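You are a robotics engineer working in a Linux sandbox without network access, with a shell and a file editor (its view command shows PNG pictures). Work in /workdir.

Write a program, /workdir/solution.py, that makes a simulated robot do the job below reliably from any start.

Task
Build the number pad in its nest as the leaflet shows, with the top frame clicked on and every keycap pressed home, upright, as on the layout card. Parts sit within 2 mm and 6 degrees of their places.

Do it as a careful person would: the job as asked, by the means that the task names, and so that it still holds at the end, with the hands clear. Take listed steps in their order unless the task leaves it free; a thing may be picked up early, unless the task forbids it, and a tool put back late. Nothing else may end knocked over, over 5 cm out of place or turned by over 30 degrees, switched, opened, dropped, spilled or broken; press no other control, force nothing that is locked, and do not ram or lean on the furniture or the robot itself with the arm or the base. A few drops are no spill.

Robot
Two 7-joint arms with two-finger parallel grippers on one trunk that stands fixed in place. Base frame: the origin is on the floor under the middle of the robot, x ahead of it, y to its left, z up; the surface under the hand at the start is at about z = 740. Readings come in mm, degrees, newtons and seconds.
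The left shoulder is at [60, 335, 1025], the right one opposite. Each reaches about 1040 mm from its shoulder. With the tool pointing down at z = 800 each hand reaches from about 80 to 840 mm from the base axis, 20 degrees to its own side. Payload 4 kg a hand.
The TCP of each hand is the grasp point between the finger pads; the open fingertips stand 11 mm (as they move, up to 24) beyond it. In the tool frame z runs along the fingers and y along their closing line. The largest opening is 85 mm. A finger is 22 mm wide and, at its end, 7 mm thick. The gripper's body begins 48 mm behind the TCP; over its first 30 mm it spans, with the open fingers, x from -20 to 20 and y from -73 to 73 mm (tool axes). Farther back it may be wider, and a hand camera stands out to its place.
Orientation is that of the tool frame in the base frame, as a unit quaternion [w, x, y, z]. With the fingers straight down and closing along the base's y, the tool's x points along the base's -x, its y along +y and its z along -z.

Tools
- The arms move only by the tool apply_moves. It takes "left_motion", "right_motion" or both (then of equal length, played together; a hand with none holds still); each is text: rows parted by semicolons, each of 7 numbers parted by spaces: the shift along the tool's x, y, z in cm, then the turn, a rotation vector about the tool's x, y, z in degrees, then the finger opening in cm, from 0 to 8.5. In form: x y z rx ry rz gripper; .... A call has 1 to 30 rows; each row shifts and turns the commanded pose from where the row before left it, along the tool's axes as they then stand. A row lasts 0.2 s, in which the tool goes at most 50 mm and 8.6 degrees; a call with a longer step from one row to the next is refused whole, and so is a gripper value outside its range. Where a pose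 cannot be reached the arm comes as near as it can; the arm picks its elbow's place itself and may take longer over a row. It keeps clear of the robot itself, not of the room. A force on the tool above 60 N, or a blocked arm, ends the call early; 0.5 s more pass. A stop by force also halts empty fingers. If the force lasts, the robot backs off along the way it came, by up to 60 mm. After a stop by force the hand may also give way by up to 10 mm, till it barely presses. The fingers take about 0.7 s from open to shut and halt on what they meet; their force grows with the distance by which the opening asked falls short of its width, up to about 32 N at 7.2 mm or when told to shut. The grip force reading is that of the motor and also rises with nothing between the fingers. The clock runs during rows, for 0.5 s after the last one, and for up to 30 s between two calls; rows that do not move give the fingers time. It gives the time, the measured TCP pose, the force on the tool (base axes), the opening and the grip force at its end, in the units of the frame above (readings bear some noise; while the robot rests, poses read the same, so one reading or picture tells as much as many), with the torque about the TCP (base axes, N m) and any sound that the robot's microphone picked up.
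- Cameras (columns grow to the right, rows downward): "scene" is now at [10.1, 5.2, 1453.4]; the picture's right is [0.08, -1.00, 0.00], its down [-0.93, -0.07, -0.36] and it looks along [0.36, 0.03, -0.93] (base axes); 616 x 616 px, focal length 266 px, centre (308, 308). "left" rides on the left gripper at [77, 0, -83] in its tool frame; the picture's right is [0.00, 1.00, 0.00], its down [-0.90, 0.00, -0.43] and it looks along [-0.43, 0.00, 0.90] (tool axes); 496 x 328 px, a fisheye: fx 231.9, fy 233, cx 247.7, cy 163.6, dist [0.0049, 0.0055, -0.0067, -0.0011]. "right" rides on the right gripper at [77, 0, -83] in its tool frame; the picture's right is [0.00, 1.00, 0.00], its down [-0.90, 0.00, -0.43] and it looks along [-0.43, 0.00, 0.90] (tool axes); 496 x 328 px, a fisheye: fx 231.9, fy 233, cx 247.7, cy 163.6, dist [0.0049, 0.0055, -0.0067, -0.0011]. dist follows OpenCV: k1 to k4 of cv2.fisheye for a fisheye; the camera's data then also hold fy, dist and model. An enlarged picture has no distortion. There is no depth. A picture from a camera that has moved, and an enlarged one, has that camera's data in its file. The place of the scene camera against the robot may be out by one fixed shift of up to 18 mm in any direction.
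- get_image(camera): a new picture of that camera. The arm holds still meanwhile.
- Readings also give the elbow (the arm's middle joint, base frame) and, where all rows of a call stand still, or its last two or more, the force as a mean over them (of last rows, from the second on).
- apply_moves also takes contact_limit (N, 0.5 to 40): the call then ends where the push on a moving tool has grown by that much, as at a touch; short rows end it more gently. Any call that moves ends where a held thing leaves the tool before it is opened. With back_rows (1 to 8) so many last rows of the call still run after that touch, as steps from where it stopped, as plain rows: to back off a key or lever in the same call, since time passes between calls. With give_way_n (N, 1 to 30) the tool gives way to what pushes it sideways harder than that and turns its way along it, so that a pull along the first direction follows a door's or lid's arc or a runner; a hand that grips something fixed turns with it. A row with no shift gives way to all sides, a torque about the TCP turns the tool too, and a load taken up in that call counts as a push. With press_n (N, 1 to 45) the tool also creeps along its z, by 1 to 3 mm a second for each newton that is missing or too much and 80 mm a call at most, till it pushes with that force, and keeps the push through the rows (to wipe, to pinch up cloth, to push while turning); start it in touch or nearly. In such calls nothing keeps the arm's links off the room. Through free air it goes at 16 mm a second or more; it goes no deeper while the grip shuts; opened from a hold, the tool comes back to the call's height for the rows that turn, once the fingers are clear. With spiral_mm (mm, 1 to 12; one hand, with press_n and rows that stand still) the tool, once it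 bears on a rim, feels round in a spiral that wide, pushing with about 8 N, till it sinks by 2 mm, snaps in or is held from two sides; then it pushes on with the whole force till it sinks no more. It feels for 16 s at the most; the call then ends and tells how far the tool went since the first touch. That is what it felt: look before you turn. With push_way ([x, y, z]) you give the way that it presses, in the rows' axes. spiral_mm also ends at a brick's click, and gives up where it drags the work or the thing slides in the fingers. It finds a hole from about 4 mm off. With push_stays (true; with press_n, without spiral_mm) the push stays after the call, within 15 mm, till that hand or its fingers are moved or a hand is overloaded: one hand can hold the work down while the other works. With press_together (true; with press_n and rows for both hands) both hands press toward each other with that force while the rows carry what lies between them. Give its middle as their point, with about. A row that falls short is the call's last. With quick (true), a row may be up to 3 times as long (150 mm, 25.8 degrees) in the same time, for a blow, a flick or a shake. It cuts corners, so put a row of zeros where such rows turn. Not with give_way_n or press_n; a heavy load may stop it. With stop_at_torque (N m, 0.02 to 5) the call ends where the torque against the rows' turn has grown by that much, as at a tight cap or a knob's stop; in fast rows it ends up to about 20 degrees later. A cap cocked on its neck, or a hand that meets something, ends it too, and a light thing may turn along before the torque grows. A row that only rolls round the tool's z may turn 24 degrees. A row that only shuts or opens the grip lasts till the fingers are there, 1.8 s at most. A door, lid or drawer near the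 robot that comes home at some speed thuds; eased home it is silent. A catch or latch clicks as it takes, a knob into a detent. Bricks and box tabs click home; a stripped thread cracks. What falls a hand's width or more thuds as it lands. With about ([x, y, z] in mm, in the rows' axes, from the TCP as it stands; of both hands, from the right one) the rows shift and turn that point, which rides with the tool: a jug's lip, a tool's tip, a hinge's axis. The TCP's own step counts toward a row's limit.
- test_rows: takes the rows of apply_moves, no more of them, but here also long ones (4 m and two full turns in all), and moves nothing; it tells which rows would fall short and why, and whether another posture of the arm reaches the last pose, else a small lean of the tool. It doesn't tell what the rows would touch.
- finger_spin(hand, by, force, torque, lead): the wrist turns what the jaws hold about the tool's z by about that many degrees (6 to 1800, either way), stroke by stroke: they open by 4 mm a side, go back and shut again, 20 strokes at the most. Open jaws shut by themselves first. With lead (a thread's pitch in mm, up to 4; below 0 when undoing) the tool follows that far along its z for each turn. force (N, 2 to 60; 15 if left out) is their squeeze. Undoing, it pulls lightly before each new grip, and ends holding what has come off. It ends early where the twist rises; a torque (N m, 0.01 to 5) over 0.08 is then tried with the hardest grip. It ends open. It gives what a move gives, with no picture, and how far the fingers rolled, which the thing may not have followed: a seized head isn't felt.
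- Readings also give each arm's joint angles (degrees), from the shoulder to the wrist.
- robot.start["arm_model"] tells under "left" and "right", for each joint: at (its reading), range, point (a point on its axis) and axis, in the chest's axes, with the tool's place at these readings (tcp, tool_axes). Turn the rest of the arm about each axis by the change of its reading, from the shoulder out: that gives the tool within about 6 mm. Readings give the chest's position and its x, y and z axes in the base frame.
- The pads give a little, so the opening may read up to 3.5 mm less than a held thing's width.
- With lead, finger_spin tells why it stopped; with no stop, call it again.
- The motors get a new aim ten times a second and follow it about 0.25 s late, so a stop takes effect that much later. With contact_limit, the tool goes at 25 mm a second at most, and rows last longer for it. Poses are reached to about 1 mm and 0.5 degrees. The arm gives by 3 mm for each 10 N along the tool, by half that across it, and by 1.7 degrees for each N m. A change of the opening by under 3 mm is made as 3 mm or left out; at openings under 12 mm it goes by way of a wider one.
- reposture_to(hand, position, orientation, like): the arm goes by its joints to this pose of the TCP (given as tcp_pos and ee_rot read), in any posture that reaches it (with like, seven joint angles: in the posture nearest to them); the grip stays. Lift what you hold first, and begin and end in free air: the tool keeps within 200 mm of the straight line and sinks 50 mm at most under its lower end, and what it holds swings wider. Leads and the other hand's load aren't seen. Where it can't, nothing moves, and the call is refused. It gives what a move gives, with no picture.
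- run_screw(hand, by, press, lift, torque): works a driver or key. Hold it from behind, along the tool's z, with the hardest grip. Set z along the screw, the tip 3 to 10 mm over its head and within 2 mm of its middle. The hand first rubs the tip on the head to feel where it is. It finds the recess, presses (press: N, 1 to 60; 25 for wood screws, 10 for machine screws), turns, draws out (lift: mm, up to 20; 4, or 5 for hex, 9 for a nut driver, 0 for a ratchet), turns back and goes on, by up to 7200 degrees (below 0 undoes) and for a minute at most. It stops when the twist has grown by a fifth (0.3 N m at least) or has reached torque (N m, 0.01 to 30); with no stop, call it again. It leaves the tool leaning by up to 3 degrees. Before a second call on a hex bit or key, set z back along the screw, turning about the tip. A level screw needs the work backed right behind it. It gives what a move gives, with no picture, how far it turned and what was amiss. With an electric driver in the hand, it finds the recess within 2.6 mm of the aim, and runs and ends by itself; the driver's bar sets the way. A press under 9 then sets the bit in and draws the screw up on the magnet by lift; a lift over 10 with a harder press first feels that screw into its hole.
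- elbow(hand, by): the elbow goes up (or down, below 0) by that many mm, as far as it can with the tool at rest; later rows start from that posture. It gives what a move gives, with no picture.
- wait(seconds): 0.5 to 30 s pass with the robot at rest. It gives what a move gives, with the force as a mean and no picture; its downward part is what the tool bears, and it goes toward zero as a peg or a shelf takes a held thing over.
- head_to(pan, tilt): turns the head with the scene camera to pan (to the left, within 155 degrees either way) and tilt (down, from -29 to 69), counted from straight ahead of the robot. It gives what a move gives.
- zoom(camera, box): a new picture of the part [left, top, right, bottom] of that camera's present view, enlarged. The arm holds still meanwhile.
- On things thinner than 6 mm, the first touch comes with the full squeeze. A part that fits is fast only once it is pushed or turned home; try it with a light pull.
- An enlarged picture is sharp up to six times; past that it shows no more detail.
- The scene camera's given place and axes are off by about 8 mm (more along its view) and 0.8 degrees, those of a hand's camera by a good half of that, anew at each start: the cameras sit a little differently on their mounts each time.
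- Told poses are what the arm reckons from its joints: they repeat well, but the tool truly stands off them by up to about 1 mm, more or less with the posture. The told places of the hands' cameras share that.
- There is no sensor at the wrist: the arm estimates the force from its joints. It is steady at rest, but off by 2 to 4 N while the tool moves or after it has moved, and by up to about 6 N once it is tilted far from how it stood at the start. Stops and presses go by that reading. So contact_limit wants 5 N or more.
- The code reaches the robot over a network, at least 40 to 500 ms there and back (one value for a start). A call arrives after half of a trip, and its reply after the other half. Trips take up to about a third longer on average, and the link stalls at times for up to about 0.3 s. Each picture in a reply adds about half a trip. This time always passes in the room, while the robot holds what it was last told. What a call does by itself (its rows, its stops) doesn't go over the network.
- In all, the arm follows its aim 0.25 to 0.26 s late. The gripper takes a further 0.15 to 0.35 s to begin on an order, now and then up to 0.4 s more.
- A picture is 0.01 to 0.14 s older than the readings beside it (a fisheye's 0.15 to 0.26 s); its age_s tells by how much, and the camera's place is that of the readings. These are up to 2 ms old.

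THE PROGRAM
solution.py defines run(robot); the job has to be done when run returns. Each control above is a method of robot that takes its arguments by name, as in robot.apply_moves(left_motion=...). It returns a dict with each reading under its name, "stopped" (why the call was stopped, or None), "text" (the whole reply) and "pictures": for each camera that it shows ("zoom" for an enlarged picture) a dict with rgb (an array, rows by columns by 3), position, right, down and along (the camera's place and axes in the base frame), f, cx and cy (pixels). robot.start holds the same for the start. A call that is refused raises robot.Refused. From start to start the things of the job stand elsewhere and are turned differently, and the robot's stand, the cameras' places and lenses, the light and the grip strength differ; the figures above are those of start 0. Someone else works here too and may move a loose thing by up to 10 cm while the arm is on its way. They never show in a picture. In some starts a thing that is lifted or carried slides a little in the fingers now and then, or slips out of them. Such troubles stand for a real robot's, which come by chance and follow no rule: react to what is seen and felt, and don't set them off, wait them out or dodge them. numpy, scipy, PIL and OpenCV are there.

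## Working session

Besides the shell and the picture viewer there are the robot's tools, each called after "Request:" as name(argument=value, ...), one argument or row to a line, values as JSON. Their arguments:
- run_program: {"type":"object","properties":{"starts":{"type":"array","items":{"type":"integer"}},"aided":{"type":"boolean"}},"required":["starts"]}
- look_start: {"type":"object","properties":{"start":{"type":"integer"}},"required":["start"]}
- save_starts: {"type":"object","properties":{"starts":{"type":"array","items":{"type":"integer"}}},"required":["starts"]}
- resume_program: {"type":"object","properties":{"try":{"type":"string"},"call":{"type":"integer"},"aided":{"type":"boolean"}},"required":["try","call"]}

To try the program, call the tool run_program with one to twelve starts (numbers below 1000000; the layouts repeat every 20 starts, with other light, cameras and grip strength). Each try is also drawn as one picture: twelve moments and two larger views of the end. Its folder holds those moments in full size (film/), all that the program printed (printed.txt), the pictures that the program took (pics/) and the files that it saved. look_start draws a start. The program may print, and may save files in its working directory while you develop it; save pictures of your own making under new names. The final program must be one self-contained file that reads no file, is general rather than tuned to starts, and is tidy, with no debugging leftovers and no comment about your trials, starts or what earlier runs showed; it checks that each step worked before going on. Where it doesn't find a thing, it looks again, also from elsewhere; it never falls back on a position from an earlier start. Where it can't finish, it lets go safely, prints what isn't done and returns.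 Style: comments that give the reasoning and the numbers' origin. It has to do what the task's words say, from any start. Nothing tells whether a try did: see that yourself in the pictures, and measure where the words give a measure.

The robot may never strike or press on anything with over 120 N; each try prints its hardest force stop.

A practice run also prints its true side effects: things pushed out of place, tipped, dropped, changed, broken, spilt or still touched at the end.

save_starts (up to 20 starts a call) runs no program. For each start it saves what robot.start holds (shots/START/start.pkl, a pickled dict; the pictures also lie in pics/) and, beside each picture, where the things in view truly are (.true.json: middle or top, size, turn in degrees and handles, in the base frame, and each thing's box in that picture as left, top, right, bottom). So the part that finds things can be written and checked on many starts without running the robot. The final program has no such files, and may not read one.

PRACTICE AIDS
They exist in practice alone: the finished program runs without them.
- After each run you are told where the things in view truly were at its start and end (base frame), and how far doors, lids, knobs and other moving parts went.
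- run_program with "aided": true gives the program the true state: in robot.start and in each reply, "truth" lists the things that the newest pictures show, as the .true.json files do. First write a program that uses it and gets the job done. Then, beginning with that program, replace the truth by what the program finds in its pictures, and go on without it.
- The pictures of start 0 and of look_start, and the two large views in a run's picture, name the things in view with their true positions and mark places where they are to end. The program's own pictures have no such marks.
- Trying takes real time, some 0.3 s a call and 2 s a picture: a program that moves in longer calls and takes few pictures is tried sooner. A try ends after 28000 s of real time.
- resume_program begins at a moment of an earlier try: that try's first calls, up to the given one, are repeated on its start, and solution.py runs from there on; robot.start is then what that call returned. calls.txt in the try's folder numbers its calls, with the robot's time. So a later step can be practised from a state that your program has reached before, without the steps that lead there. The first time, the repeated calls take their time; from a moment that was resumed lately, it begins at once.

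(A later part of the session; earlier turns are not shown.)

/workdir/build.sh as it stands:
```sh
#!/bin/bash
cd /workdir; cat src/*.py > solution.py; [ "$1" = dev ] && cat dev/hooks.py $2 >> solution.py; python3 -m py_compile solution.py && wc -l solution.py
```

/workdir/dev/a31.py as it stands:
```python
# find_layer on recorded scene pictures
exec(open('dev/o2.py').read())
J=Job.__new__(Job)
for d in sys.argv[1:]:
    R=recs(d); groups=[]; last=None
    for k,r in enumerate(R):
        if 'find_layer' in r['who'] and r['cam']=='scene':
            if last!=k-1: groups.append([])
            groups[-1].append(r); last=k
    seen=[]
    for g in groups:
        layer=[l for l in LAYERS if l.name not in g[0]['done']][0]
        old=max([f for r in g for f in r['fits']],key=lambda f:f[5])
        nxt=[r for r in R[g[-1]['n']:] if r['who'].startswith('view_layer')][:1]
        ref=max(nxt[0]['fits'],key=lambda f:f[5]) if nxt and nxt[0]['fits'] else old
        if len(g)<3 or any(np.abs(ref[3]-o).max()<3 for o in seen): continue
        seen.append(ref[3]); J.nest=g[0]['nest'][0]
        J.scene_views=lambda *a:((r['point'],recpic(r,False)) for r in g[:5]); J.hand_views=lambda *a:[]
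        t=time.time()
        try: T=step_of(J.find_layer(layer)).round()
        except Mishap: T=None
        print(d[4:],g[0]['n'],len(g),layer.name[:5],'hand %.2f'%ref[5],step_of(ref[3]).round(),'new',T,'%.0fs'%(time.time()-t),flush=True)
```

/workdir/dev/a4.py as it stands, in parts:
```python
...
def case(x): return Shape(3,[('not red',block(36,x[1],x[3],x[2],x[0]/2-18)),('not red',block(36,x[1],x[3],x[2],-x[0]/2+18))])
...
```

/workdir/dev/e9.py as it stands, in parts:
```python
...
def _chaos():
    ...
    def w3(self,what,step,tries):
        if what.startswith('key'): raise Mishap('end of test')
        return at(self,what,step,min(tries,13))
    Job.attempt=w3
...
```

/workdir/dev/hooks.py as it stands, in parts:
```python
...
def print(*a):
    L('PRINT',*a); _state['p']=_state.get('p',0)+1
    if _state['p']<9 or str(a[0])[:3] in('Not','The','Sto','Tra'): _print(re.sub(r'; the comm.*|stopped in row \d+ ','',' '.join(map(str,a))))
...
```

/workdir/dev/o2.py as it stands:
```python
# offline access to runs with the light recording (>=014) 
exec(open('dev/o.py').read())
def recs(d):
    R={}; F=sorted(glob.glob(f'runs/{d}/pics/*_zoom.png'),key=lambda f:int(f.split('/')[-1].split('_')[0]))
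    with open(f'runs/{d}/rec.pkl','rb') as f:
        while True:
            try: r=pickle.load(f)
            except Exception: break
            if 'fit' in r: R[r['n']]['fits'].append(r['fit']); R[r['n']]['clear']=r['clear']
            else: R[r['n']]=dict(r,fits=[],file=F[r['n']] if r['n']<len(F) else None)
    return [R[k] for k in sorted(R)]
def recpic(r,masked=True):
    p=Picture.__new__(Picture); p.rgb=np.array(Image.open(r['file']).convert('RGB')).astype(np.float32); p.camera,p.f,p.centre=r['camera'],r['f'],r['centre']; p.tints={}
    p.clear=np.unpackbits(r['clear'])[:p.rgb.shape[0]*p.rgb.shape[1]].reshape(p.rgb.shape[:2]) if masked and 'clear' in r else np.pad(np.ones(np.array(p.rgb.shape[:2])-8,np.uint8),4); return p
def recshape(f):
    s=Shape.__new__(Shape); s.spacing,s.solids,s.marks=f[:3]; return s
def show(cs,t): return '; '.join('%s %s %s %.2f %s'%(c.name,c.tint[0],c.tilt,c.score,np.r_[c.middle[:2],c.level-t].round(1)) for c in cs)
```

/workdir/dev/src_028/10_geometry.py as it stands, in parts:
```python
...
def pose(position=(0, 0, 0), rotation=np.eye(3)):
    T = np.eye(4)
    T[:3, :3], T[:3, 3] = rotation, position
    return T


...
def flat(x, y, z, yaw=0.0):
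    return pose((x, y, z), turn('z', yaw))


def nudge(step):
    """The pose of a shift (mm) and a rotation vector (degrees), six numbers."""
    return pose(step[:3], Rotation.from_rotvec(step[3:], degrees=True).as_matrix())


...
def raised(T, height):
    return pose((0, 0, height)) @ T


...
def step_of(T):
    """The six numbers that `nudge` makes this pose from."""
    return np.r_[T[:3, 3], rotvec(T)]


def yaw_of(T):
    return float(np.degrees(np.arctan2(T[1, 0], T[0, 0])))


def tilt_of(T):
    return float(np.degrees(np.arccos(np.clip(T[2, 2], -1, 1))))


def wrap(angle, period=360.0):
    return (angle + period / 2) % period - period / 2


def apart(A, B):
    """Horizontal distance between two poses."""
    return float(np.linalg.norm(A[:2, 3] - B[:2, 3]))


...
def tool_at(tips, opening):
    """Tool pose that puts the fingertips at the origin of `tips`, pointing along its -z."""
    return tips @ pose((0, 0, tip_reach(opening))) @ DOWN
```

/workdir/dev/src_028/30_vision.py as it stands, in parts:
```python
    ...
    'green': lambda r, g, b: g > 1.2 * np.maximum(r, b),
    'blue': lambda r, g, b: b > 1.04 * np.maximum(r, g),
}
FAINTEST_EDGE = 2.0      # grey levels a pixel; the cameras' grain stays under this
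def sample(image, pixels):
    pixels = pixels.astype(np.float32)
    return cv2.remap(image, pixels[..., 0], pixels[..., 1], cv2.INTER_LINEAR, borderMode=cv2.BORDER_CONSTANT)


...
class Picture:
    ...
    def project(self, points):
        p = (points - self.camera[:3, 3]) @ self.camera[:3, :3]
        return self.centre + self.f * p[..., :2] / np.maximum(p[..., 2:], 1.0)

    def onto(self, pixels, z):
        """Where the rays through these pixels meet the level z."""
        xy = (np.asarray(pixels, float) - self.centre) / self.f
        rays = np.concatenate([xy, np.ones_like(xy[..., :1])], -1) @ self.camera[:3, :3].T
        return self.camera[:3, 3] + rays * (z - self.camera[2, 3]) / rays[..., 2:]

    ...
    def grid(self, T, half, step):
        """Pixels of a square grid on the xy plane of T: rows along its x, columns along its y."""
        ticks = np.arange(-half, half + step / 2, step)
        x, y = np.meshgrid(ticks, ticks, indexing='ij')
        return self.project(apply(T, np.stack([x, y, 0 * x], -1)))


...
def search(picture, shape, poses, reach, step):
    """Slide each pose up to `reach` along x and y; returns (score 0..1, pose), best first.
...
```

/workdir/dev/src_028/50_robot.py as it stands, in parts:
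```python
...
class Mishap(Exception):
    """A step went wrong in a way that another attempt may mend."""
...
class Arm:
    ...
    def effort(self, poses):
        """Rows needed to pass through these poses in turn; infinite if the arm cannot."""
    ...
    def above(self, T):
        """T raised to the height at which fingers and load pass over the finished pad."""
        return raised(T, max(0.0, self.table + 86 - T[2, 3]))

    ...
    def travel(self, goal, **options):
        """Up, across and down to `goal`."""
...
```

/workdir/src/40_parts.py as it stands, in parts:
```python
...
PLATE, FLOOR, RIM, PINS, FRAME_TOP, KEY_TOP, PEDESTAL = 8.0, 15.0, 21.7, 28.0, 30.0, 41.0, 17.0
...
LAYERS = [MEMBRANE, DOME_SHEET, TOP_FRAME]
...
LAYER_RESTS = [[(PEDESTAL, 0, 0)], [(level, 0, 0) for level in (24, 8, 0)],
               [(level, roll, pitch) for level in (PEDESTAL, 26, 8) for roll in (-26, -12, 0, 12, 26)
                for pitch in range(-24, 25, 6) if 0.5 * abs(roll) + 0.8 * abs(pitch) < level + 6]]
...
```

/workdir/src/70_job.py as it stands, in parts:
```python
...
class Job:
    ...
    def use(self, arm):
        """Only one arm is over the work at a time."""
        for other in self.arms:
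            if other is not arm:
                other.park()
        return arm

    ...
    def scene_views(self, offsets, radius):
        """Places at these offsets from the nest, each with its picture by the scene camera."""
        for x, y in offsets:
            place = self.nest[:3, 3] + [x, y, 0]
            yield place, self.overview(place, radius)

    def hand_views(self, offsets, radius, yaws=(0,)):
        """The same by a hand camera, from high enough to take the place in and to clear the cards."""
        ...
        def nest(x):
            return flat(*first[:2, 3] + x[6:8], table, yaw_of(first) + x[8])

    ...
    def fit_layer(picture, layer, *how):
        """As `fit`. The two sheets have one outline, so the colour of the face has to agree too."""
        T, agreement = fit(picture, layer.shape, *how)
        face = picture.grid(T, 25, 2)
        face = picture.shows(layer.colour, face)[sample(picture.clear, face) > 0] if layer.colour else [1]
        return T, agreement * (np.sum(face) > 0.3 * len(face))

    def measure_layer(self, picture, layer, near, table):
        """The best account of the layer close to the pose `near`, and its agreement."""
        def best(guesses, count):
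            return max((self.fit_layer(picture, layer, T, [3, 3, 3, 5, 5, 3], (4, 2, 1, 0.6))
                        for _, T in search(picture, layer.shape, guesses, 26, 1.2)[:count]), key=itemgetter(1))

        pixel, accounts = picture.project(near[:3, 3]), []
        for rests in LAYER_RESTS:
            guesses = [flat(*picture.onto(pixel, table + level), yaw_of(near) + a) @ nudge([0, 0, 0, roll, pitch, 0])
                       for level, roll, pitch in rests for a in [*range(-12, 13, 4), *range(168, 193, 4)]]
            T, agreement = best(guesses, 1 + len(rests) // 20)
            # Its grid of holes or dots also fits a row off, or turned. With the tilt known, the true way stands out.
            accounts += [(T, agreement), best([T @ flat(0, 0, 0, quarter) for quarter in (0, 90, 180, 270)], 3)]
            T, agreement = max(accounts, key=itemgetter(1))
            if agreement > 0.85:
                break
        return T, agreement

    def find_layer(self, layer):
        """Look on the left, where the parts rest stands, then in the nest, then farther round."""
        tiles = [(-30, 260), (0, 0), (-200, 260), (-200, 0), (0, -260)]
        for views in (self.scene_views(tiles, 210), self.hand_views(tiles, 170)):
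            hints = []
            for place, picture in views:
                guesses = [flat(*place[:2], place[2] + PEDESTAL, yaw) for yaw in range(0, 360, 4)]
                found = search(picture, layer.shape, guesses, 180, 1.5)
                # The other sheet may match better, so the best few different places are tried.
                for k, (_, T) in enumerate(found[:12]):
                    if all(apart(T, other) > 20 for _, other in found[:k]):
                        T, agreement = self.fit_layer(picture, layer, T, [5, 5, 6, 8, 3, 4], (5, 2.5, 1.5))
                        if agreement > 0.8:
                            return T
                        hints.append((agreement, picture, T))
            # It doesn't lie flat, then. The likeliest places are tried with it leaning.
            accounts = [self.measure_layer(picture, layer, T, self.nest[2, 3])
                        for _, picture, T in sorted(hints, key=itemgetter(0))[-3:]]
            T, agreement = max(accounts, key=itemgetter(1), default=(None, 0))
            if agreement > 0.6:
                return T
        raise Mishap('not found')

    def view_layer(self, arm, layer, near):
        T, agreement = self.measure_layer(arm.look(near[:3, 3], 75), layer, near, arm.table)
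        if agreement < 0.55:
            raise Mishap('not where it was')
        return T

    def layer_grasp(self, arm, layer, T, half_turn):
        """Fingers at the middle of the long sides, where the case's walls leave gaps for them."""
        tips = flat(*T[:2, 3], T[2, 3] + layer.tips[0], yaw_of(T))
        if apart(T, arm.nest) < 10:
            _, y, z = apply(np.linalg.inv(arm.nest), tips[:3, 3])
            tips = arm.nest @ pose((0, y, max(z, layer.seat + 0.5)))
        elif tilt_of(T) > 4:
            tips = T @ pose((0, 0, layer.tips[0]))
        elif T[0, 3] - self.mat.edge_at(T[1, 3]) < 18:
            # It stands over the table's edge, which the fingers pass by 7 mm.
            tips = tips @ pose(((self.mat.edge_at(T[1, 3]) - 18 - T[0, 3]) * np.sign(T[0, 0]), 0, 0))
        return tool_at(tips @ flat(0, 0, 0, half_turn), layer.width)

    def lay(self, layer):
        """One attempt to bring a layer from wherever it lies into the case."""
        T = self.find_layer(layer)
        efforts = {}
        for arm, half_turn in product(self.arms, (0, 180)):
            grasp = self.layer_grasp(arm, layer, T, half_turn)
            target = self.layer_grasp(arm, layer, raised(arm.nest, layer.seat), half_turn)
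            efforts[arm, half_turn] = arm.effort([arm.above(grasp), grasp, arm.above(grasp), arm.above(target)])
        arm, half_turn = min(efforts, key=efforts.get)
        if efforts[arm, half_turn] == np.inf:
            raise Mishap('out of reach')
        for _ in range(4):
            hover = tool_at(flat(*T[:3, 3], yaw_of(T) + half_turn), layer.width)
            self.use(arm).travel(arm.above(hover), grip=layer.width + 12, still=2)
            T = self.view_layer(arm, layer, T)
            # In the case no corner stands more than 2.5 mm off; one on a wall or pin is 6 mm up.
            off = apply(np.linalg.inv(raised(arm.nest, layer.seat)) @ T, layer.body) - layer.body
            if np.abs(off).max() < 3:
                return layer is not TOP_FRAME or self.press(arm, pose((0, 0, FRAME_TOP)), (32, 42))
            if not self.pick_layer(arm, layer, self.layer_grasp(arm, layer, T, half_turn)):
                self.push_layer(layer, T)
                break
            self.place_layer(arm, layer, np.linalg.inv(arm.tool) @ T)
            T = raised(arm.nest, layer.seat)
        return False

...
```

View /workdir/pics/a.png

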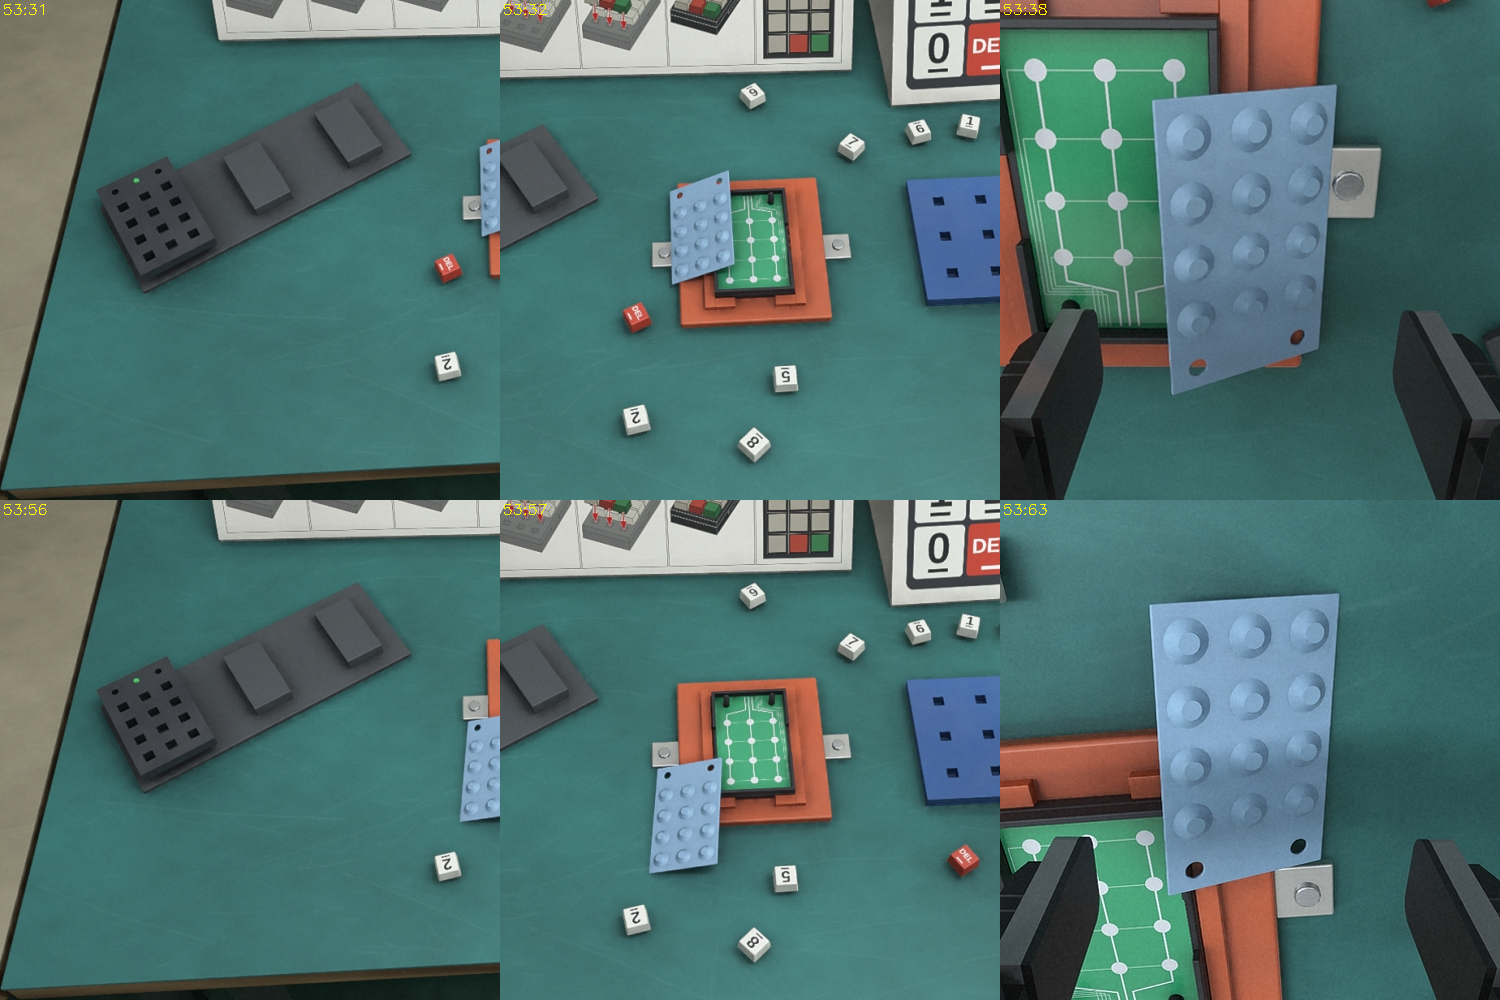

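```bash
cd /workdir && python3 - <<'P'
p='src/70_job.py'; s=open(p).read()
a=s.index("    def find_layer(self"); b=s.index("    def view_layer(self")
s=s[:a]+'''    def layer_hints(self, picture, layer, place):
        """Rough (pose, agreement) pairs from the whole picture: first with the layer flat, then leaning each way."""
        for roll, pitch in ((0, 0), (24, 0), (-24, 0), (0, 18), (0, -18)):
            guesses = [flat(*place[:2], place[2] + PEDESTAL, yaw) @ nudge([0, 0, 0, roll, pitch, 0])
                       for yaw in range(0, 360, 4)]
            found = search(picture, layer.shape, guesses, 180, 1.5)
            # The other sheet may match better, so the best few different places are tried.
            for k, (_, T) in enumerate(found[:12]):
                if all(apart(T, other) > 20 for _, other in found[:k]):
                    yield self.fit_layer(picture, layer, T, [5, 5, 6, 8, 5, 4], (5, 2.5, 1.5))

    def find_layer(self, layer):
        """Look on the left, where the parts rest stands, then in the nest, then farther round."""
        tiles = [(-30, 260), (0, 0), (-200, 260), (-200, 0), (0, -260)]
        for views in (self.scene_views(tiles, 210), self.hand_views(tiles, 170)):
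            hints = []
            for place, picture in views:
                for T, agreement in self.layer_hints(picture, layer, place):
                    if agreement > 0.8:
                        return T
                    hints.append((T, agreement, picture))
            accounts = [self.measure_layer(picture, layer, T, self.nest[2, 3])
                        for T, _, picture in sorted(hints, key=itemgetter(1))[-3:]]
            T, agreement = max(accounts, key=itemgetter(1), default=(None, 0))
            if agreement > 0.55:
                return T
        raise Mishap('not found')

'''+s[b:]
s=s.replace("""        elif tilt_of(T) > 4:
            tips = T @ pose((0, 0, layer.tips[0]))
""","""        elif tilt_of(T) > 4:
            # What it leans on is under its higher end, so the fingers keep toward the lower one.
            tips = T @ pose((-np.clip(60 * T[2, 0], -20, 20), 0, layer.tips[0]))
""")
open(p,'w').write(s)
P
(timeout 570 python3 dev/a31.py 028_start43 027_start42 027_start53 027_start54 027_start57 025_start57 > /tmp/a.txt &  timeout 570 python3 dev/a31.py 025_start42 025_start54  025_start53  > /tmp/b.txt; wait); cat /tmp/a.txt /tmp/b.txt
```

```text
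start43 17 7 green hand 0.43 [546. 144. 759. -16. -19.  97.] new [545. 126. 758.   1. -23.   8.] 3s
start43 74 7 green hand 0.43 [548. 129. 758.  18. -15. -80.] new [546. 126. 758.   1. -23.   8.] 3s
start43 121 7 green hand 0.45 [529. 141. 751. -15. -18.  98.] new [546. 126. 758.   1. -23.   8.] 3s
start42 18 5 green hand 0.89 [485.  89. 754.   3. -19.  20.] new [482.  88. 759.   3. -16.  20.] 1s
start42 37 3 blue  hand 1.00 [245.  51. 739.  -0.   0.  -1.] new [243.  51. 738.  -1.   1.  -1.] 3s
start42 47 5 top f hand 0.66 [454. 146. 753.  -7. -13. 107.] new [ 437.  142.  752.   18.    6. -161.] 2s
start53 18 7 green hand 0.86 [531. 115. 752.   2. -15.  19.] new [530. 114. 754.   2. -15.  19.] 2s
start53 31 7 blue  hand 0.91 [527.  15. 757. -27.  -0.  -0.] new [529.  15. 755. -27.  -1.  -0.] 2s
start53 39 7 blue  hand 0.94 [509.  17. 757. -30.  -1.  -2.] new [511.  17. 754. -30.  -1.  -2.] 2s
start53 47 5 blue  hand 0.91 [451.  29. 752. -19.  -2. -14.] new [452.  29. 750. -20.  -3. -14.] 2s
start53 56 7 blue  hand 0.98 [448.  30. 751. -21.  -1.  -5.] new [448.  30. 750. -22.  -1.  -6.] 2s
start53 83 5 top f hand 1.00 [499. 202. 753.   5. -11.  15.] new [ 484.  197.  752.   16.    6. -164.] 2s
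start54 36 3 blue  hand 1.00 [246.  96. 739.   0.   0.  -1.] new [ 252.   97.  734.  -17.    3. -179.] 2s
start57 31 4 blue  hand 1.00 [476. 145. 747. -12.  -2.   1.] new [474. 144. 748. -13.  -2.   1.] 3s
start57 31 3 green hand 0.93 [291. 160. 740.  -0.  -0.   1.] new [287. 157. 746.  -1.   1.   1.] 7s
start57 39 7 blue  hand 0.88 [502. 104. 763. -29.   0.   0.] new [505. 105. 757. -29.  -1.  -0.] 3s
start57 53 5 blue  hand 0.96 [449. 129. 751. -21.  -2.  -8.] new [447. 129. 751. -21.  -2.  -8.] 3s
start57 76 4 blue  hand 0.99 [297. 126. 739.  -0.   0.   1.] new [294. 124. 740.  -1.   1.   1.] 5s
start57 86 4 blue  hand 1.00 [302. 126. 739.  -0.   0.   1.] new [299. 124. 740.  -1.   1.   1.] 5s
start42 21 5 green hand 0.80 [380. 118. 750.  11.  -7.   5.] new [381. 118. 748.  12.  -8.   5.] 18s
start42 27 5 green hand 0.77 [339. 118. 750.  11.  -7.  -4.] new [339. 118. 748.  11.  -8.  -4.] 20s
start42 33 5 green hand 0.60 [295. 125. 750.  11.  -7. -15.] new [295. 125. 748.  11.  -9. -15.] 21s
start42 39 7 green hand 0.73 [249. 143. 748.   6. -15. -27.] new None 20s
start42 52 7 green hand 0.61 [211. 107. 756.   0.   1. -37.] new None 19s
start54 16 6 green hand 0.91 [465. 108. 752.  24.  -2.  -2.] new [465. 109. 753.  24.  -2.  -1.] 1s
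start54 37 3 green hand 0.91 [246. 101. 740.   0.  -0.  -0.] new [245. 101. 745.  -1.   1.  -0.] 6s
start54 49 7 blue  hand 0.94 [465. -25. 750.  -0.   1.  -1.] new [ 493. -209.  748.   -2.    1.  -91.] 8s
start53 21 5 green hand 0.81 [430. 172. 752.  14.   0.   6.] new [428. 171. 754.  15.   0.   6.] 7s
start53 27 5 green hand 0.70 [428. 195. 752.  13.   0.   4.] new [425. 193. 756.  13.   0.   4.] 20s
start53 33 5 green hand 0.70 [425. 225. 752.  14.   0.   3.] new [423. 223. 756.  13.  -0.   3.] 20s
start53 39 5 green hand 0.74 [371. 250. 752.  13.  -2. -11.] new [374. 251. 748.  14.  -2. -11.] 19s
start53 45 5 green hand 0.80 [315. 274. 752.  12.  -3. -25.] new [317. 276. 748.  13.  -5. -25.] 18s
start53 51 5 green hand 0.75 [326. 297. 751.  12.  -3. -26.] new [328. 298. 748.  13.  -4. -26.] 18s
start53 57 5 green hand 0.74 [339. 319. 751.  12.  -3. -26.] new [342. 320. 748.  13.  -4. -26.] 18s
start53 63 5 green hand 0.73 [352. 341. 751.  12.  -4. -28.] new [355. 342. 748.  12.  -5. -28.] 20s
start53 69 5 green hand 0.74 [356. 346. 751.  12.  -4. -29.] new [359. 347. 748.  12.  -5. -29.] 20s
```

```bash
cd /workdir && cat > dev/a32.py <<'P'
exec(open('dev/o2.py').read())
out=[]
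for d in sorted(glob.glob('runs/0[12]*_start*')):
    if d[5:8]<'014': continue
    try: R=recs(d[5:])
    except Exception: continue
    v=[]; c=[]
    for r in R:
        if not r['file']: continue
        if r['done']==['green membrane'] and r['fits'] and ('find_layer' in r['who'] or 'view_layer' in r['who']):
            f=max(r['fits'],key=lambda f:f[5])
            if f[5]>0.95 and len(v)<2:
                p=recpic(r,False); px=sample(p.rgb,p.grid(f[3],22,2)).reshape(-1,3); v.append(np.percentile(px[:,0]/px[:,2],20))
        if 'survey' in r['who'] and r['cam']=='scene' and not c:
            p=recpic(r,False); px=sample(p.rgb,p.grid(r['nest'][0]@pose((0,-215,10)),30,2)).reshape(-1,3); c.append(np.percentile(px[:,0]/(px[:,2]+1),80))
    if v: out.append((min(v),max(c,default=0)))
out=np.array(out); print(len(out),np.sort(out[:,0]).round(2),np.sort(out[:,1]).round(2))
P
python3 dev/a32.py
```

```text
36 [0.6  0.61 0.63 0.64 0.64 0.64 0.64 0.64 0.65 0.65 0.67 0.68 0.68 0.68 0.68 0.68 0.68 0.69 0.69 0.69 0.69 0.69 0.7  0.7  0.7  0.7  0.7  0.72 0.72 0.72 0.72 0.72 0.75 0.75 0.76 0.76] [0.   0.42 0.42 0.45 0.45 0.45 0.47 0.47 0.47 0.48 0.48 0.49 0.49 0.49 0.49 0.49 0.49 0.49 0.5  0.5  0.5  0.51 0.51 0.51 0.51 0.51 0.51 0.51 0.51 0.52 0.53 0.53 0.53 0.55 0.55 0.55]
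```

```bash
cd /workdir && python3 - <<'P'
p='src/70_job.py'; s=open(p).read()
a=s.index("    def measure_layer(self"); b=s.index("    def layer_hints(self")
s=s[:a]+'''    def best_account(self, picture, layer, guesses, count):
        """The best (pose, agreement) that comes of the `count` likeliest guesses."""
        return max((self.fit_layer(picture, layer, T, [3, 3, 3, 5, 5, 3], (4, 2, 1, 0.6))
                    for _, T in search(picture, layer.shape, guesses, 26, 1.2)[:count]), key=itemgetter(1))

    def true_way(self, picture, layer, account):
        """A grid of holes or dots also fits a row off, or turned. With the tilt known, the true way stands out."""
        turned = [account[0] @ flat(0, 0, 0, quarter) for quarter in (0, 90, 180, 270)]
        other = self.best_account(picture, layer, turned, 3)
        return other if other[1] > account[1] + 0.03 else account

    def measure_layer(self, picture, layer, near, table):
        """The best (pose, agreement) close to the pose `near`, however the layer may lie."""
        pixel, accounts = picture.project(near[:3, 3]), []
        for rests in LAYER_RESTS:
            guesses = [flat(*picture.onto(pixel, table + level), yaw_of(near) + a) @ nudge([0, 0, 0, roll, pitch, 0])
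                       for level, roll, pitch in rests for a in [*range(-12, 13, 4), *range(168, 193, 4)]]
            account = self.best_account(picture, layer, guesses, 1 + len(rests) // 20)
            accounts.append(self.true_way(picture, layer, account))
            if accounts[-1][1] > 0.85:
                break
        return max(accounts, key=itemgetter(1))

'''+s[b:]
s=s.replace("""                    if agreement > 0.8:
                        return T
                    hints""","""                    if agreement > 0.8:
                        return self.true_way(picture, layer, (T, agreement))[0]
                    hints""")
s=s.replace("""            if agreement > 0.55:
                return T
        raise Mishap('not found')""","""            if agreement > 0.6:
                return T
        raise Mishap('not found')""")
open(p,'w').write(s)
P
cat > dev/a33.py <<'P'
# normal-path check: new view_layer vs the recorded one
exec(open('dev/o2.py').read())
J=Job.__new__(Job); D=[]
for d in sys.argv[1:]:
    for r in recs(d):
        if not r['who'].startswith('view_layer') or not r['fits']: continue
        layer=[l for l in LAYERS if l.name not in r['done']][0]
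        old=max(r['fits'],key=lambda f:f[5]); table=r['nest'][0][2,3]
        if old[5]<0.8 or tilt_of(old[3])>2: continue
        T,a=J.measure_layer(recpic(r),layer,flat(*r['point'],yaw_of(r['fits'][0][4])),table)
        e=step_of(np.linalg.inv(old[3])@T); D.append(np.r_[e,a-old[5]])
        if np.abs(e).max()>0.6: print(d,r['n'],layer.name,old[5],a,e)
print(len(D),np.abs(D).max(0),np.std(D,0))
P
(timeout 570 python3 dev/a31.py 028_start43 027_start42 027_start53 027_start54 027_start57 025_start57 025_start54 > /tmp/a.txt &  timeout 570 python3 dev/a33.py $(ls runs | grep -E '^(028|018|016)')  > /tmp/b.txt; wait); cat /tmp/a.txt /tmp/b.txt
```

```text
start43 17 7 green hand 0.43 [546. 144. 759. -16. -19.  97.] new [545. 126. 758.   1. -23.   8.] 3s
start43 74 7 green hand 0.43 [548. 129. 758.  18. -15. -80.] new [546. 126. 758.   1. -23.   8.] 3s
start43 121 7 green hand 0.45 [529. 141. 751. -15. -18.  98.] new [546. 126. 758.   1. -23.   8.] 3s
start42 18 5 green hand 0.89 [485.  89. 754.   3. -19.  20.] new [482.  88. 758.   4. -19.  20.] 1s
start42 37 3 blue  hand 1.00 [245.  51. 739.  -0.   0.  -1.] new [243.  51. 738.  -1.   1.  -1.] 4s
start42 47 5 top f hand 0.66 [454. 146. 753.  -7. -13. 107.] new [453. 147. 752.   4. -13.  18.] 2s
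start53 18 7 green hand 0.86 [531. 115. 752.   2. -15.  19.] new [530. 114. 754.   2. -15.  19.] 3s
start53 31 7 blue  hand 0.91 [527.  15. 757. -27.  -0.  -0.] new [529.  15. 755. -27.  -1.  -0.] 3s
start53 39 7 blue  hand 0.94 [509.  17. 757. -30.  -1.  -2.] new [511.  17. 754. -30.  -1.  -2.] 3s
start53 47 5 blue  hand 0.91 [451.  29. 752. -19.  -2. -14.] new [452.  29. 750. -20.  -3. -14.] 3s
start53 56 7 blue  hand 0.98 [448.  30. 751. -21.  -1.  -5.] new [448.  30. 750. -22.  -1.  -6.] 3s
start53 83 5 top f hand 1.00 [499. 202. 753.   5. -11.  15.] new [501. 202. 751.   5. -12.  15.] 2s
start54 36 3 blue  hand 1.00 [246.  96. 739.   0.   0.  -1.] new [ 252.   97.  734.  -17.    3. -179.] 2s
start57 31 4 blue  hand 1.00 [476. 145. 747. -12.  -2.   1.] new [474. 144. 748. -13.  -2.   1.] 3s
start57 31 3 green hand 0.93 [291. 160. 740.  -0.  -0.   1.] new [287. 157. 746.  -1.   1.   1.] 7s
start57 39 7 blue  hand 0.88 [502. 104. 763. -29.   0.   0.] new [505. 105. 757. -29.  -1.  -0.] 3s
start57 53 5 blue  hand 0.96 [449. 129. 751. -21.  -2.  -8.] new [447. 129. 751. -21.  -2.  -8.] 3s
start57 76 4 blue  hand 0.99 [297. 126. 739.  -0.   0.   1.] new [294. 124. 740.  -1.   1.   1.] 5s
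start57 86 4 blue  hand 1.00 [302. 126. 739.  -0.   0.   1.] new [299. 124. 740.  -1.   1.   1.] 5s
start54 16 6 green hand 0.91 [465. 108. 752.  24.  -2.  -2.] new [465. 109. 753.  24.  -2.  -1.] 1s
start54 37 3 green hand 0.91 [246. 101. 740.   0.  -0.  -0.] new [245. 101. 745.  -1.   1.  -0.] 7s
start54 49 7 blue  hand 0.94 [465. -25. 750.  -0.   1.  -1.] new [ 493. -209.  748.   -2.    1.  -91.] 11s
92 [0.21 0.01 0.32 0.03 0.21 0.02 0.01] [0.05 0.   0.08 0.01 0.05 0.   0.  ]
```

```bash
cd /workdir && python3 - <<'P'
p='src/70_job.py'; s=open(p).read()
a=s.index("    def lay(self, layer):"); b=s.index("            # In the case no corner stands")
s=s[:a]+'''    def hand_for(self, layer, T):
        """The arm, and the half turn of its hand, that bring the layer from T to the case most easily."""
        efforts = {}
        for arm, half_turn in product(self.arms, (0, 180)):
            grasp = self.layer_grasp(arm, layer, T, half_turn)
            target = self.layer_grasp(arm, layer, raised(arm.nest, layer.seat), half_turn)
            efforts[arm, half_turn] = arm.effort([arm.above(grasp), grasp, arm.above(grasp), arm.above(target)])
        if min(efforts.values()) == np.inf:
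            raise Mishap('out of reach')
        return min(efforts, key=efforts.get)

    def lay(self, layer):
        """One attempt to bring a layer from wherever it lies into the case."""
        T = self.find_layer(layer)
        arm, half_turn = self.hand_for(layer, T)
        for _ in range(4):
            hover = tool_at(flat(*T[:3, 3], yaw_of(T) + half_turn), layer.width)
            self.use(arm).travel(arm.above(hover), grip=layer.width + 12, still=2)
            expected, T = T, self.view_layer(arm, layer, T)
            if abs(wrap(yaw_of(T) - yaw_of(expected))) > 45:
                arm, half_turn = self.hand_for(layer, T)
                continue
'''+s[b:]
open(p,'w').write(s)
p='src/30_vision.py'; s=open(p).read()
s=s.replace("""    'blue': lambda r, g, b: b > 1.04 * np.maximum(r, g),
""","""    'blue': lambda r, g, b: (b > 1.04 * np.maximum(r, g)) & (r > 0.53 * b),      # paler than the carrier
""")
open(p,'w').write(s)
P
(timeout 570 python3 dev/a31.py  027_start53 025_start54 > /tmp/a.txt &  timeout 570 python3 dev/a33.py $(ls runs | grep -E '^(028|018|016|015|014)')  > /tmp/b.txt; wait); cat /tmp/a.txt /tmp/b.txt; python3 dev/p.py 4 400 025_start54 48 49 50 52
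```

```text
start53 18 7 green hand 0.86 [531. 115. 752.   2. -15.  19.] new [530. 114. 754.   2. -15.  19.] 3s
start53 31 7 blue  hand 0.91 [527.  15. 757. -27.  -0.  -0.] new [529.  15. 755. -27.  -1.  -0.] 3s
start53 39 7 blue  hand 0.94 [509.  17. 757. -30.  -1.  -2.] new [511.  17. 754. -30.  -1.  -2.] 3s
start53 47 5 blue  hand 0.91 [451.  29. 752. -19.  -2. -14.] new [452.  29. 750. -20.  -3. -14.] 3s
start53 56 7 blue  hand 0.98 [448.  30. 751. -21.  -1.  -5.] new [448.  30. 750. -22.  -1.  -6.] 2s
start53 83 5 top f hand 1.00 [499. 202. 753.   5. -11.  15.] new [501. 202. 751.   5. -12.  15.] 2s
start54 16 6 green hand 0.91 [465. 108. 752.  24.  -2.  -2.] new [465. 109. 753.  24.  -2.  -1.] 1s
start54 37 3 green hand 0.91 [246. 101. 740.   0.  -0.  -0.] new [245. 101. 745.  -1.   1.  -0.] 7s
start54 49 7 blue  hand 0.94 [465. -25. 750.  -0.   1.  -1.] new None 10s
140 [0.23 0.01 0.36 0.11 0.22 0.02 0.02] [0.06 0.   0.09 0.01 0.06 0.   0.  ]
```

View /workdir/pics/a.png

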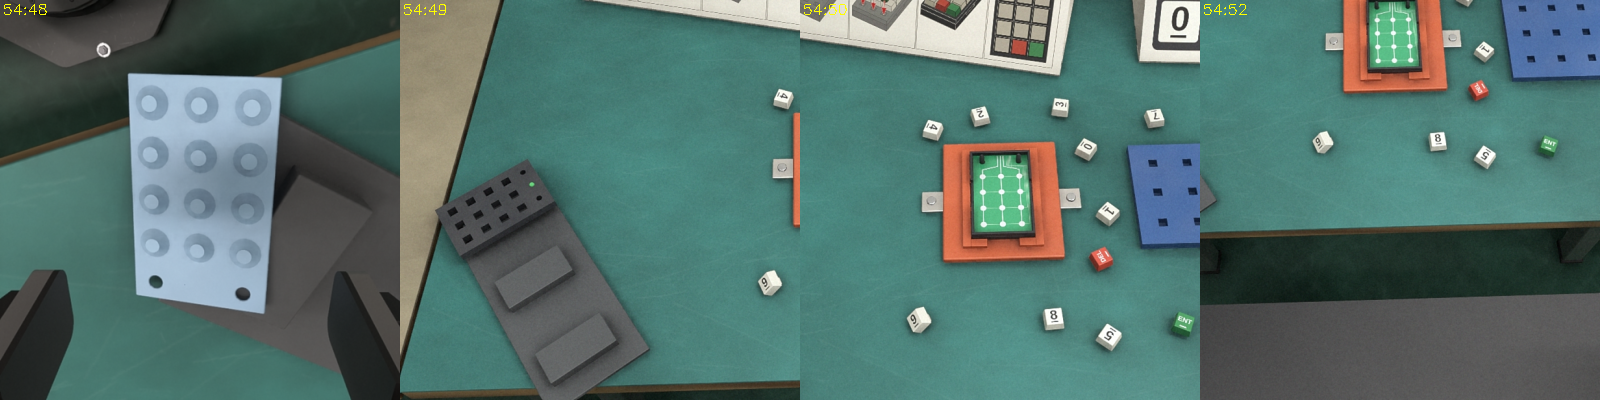

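```bash
cd /workdir && sed -i 's/min(tries,13)/tries/; s/_state\[.limit.\]=1100/_state["limit"]=1500/' dev/e9.py && ./build.sh dev dev/e9.py
```

```text
1767 solution.py
```

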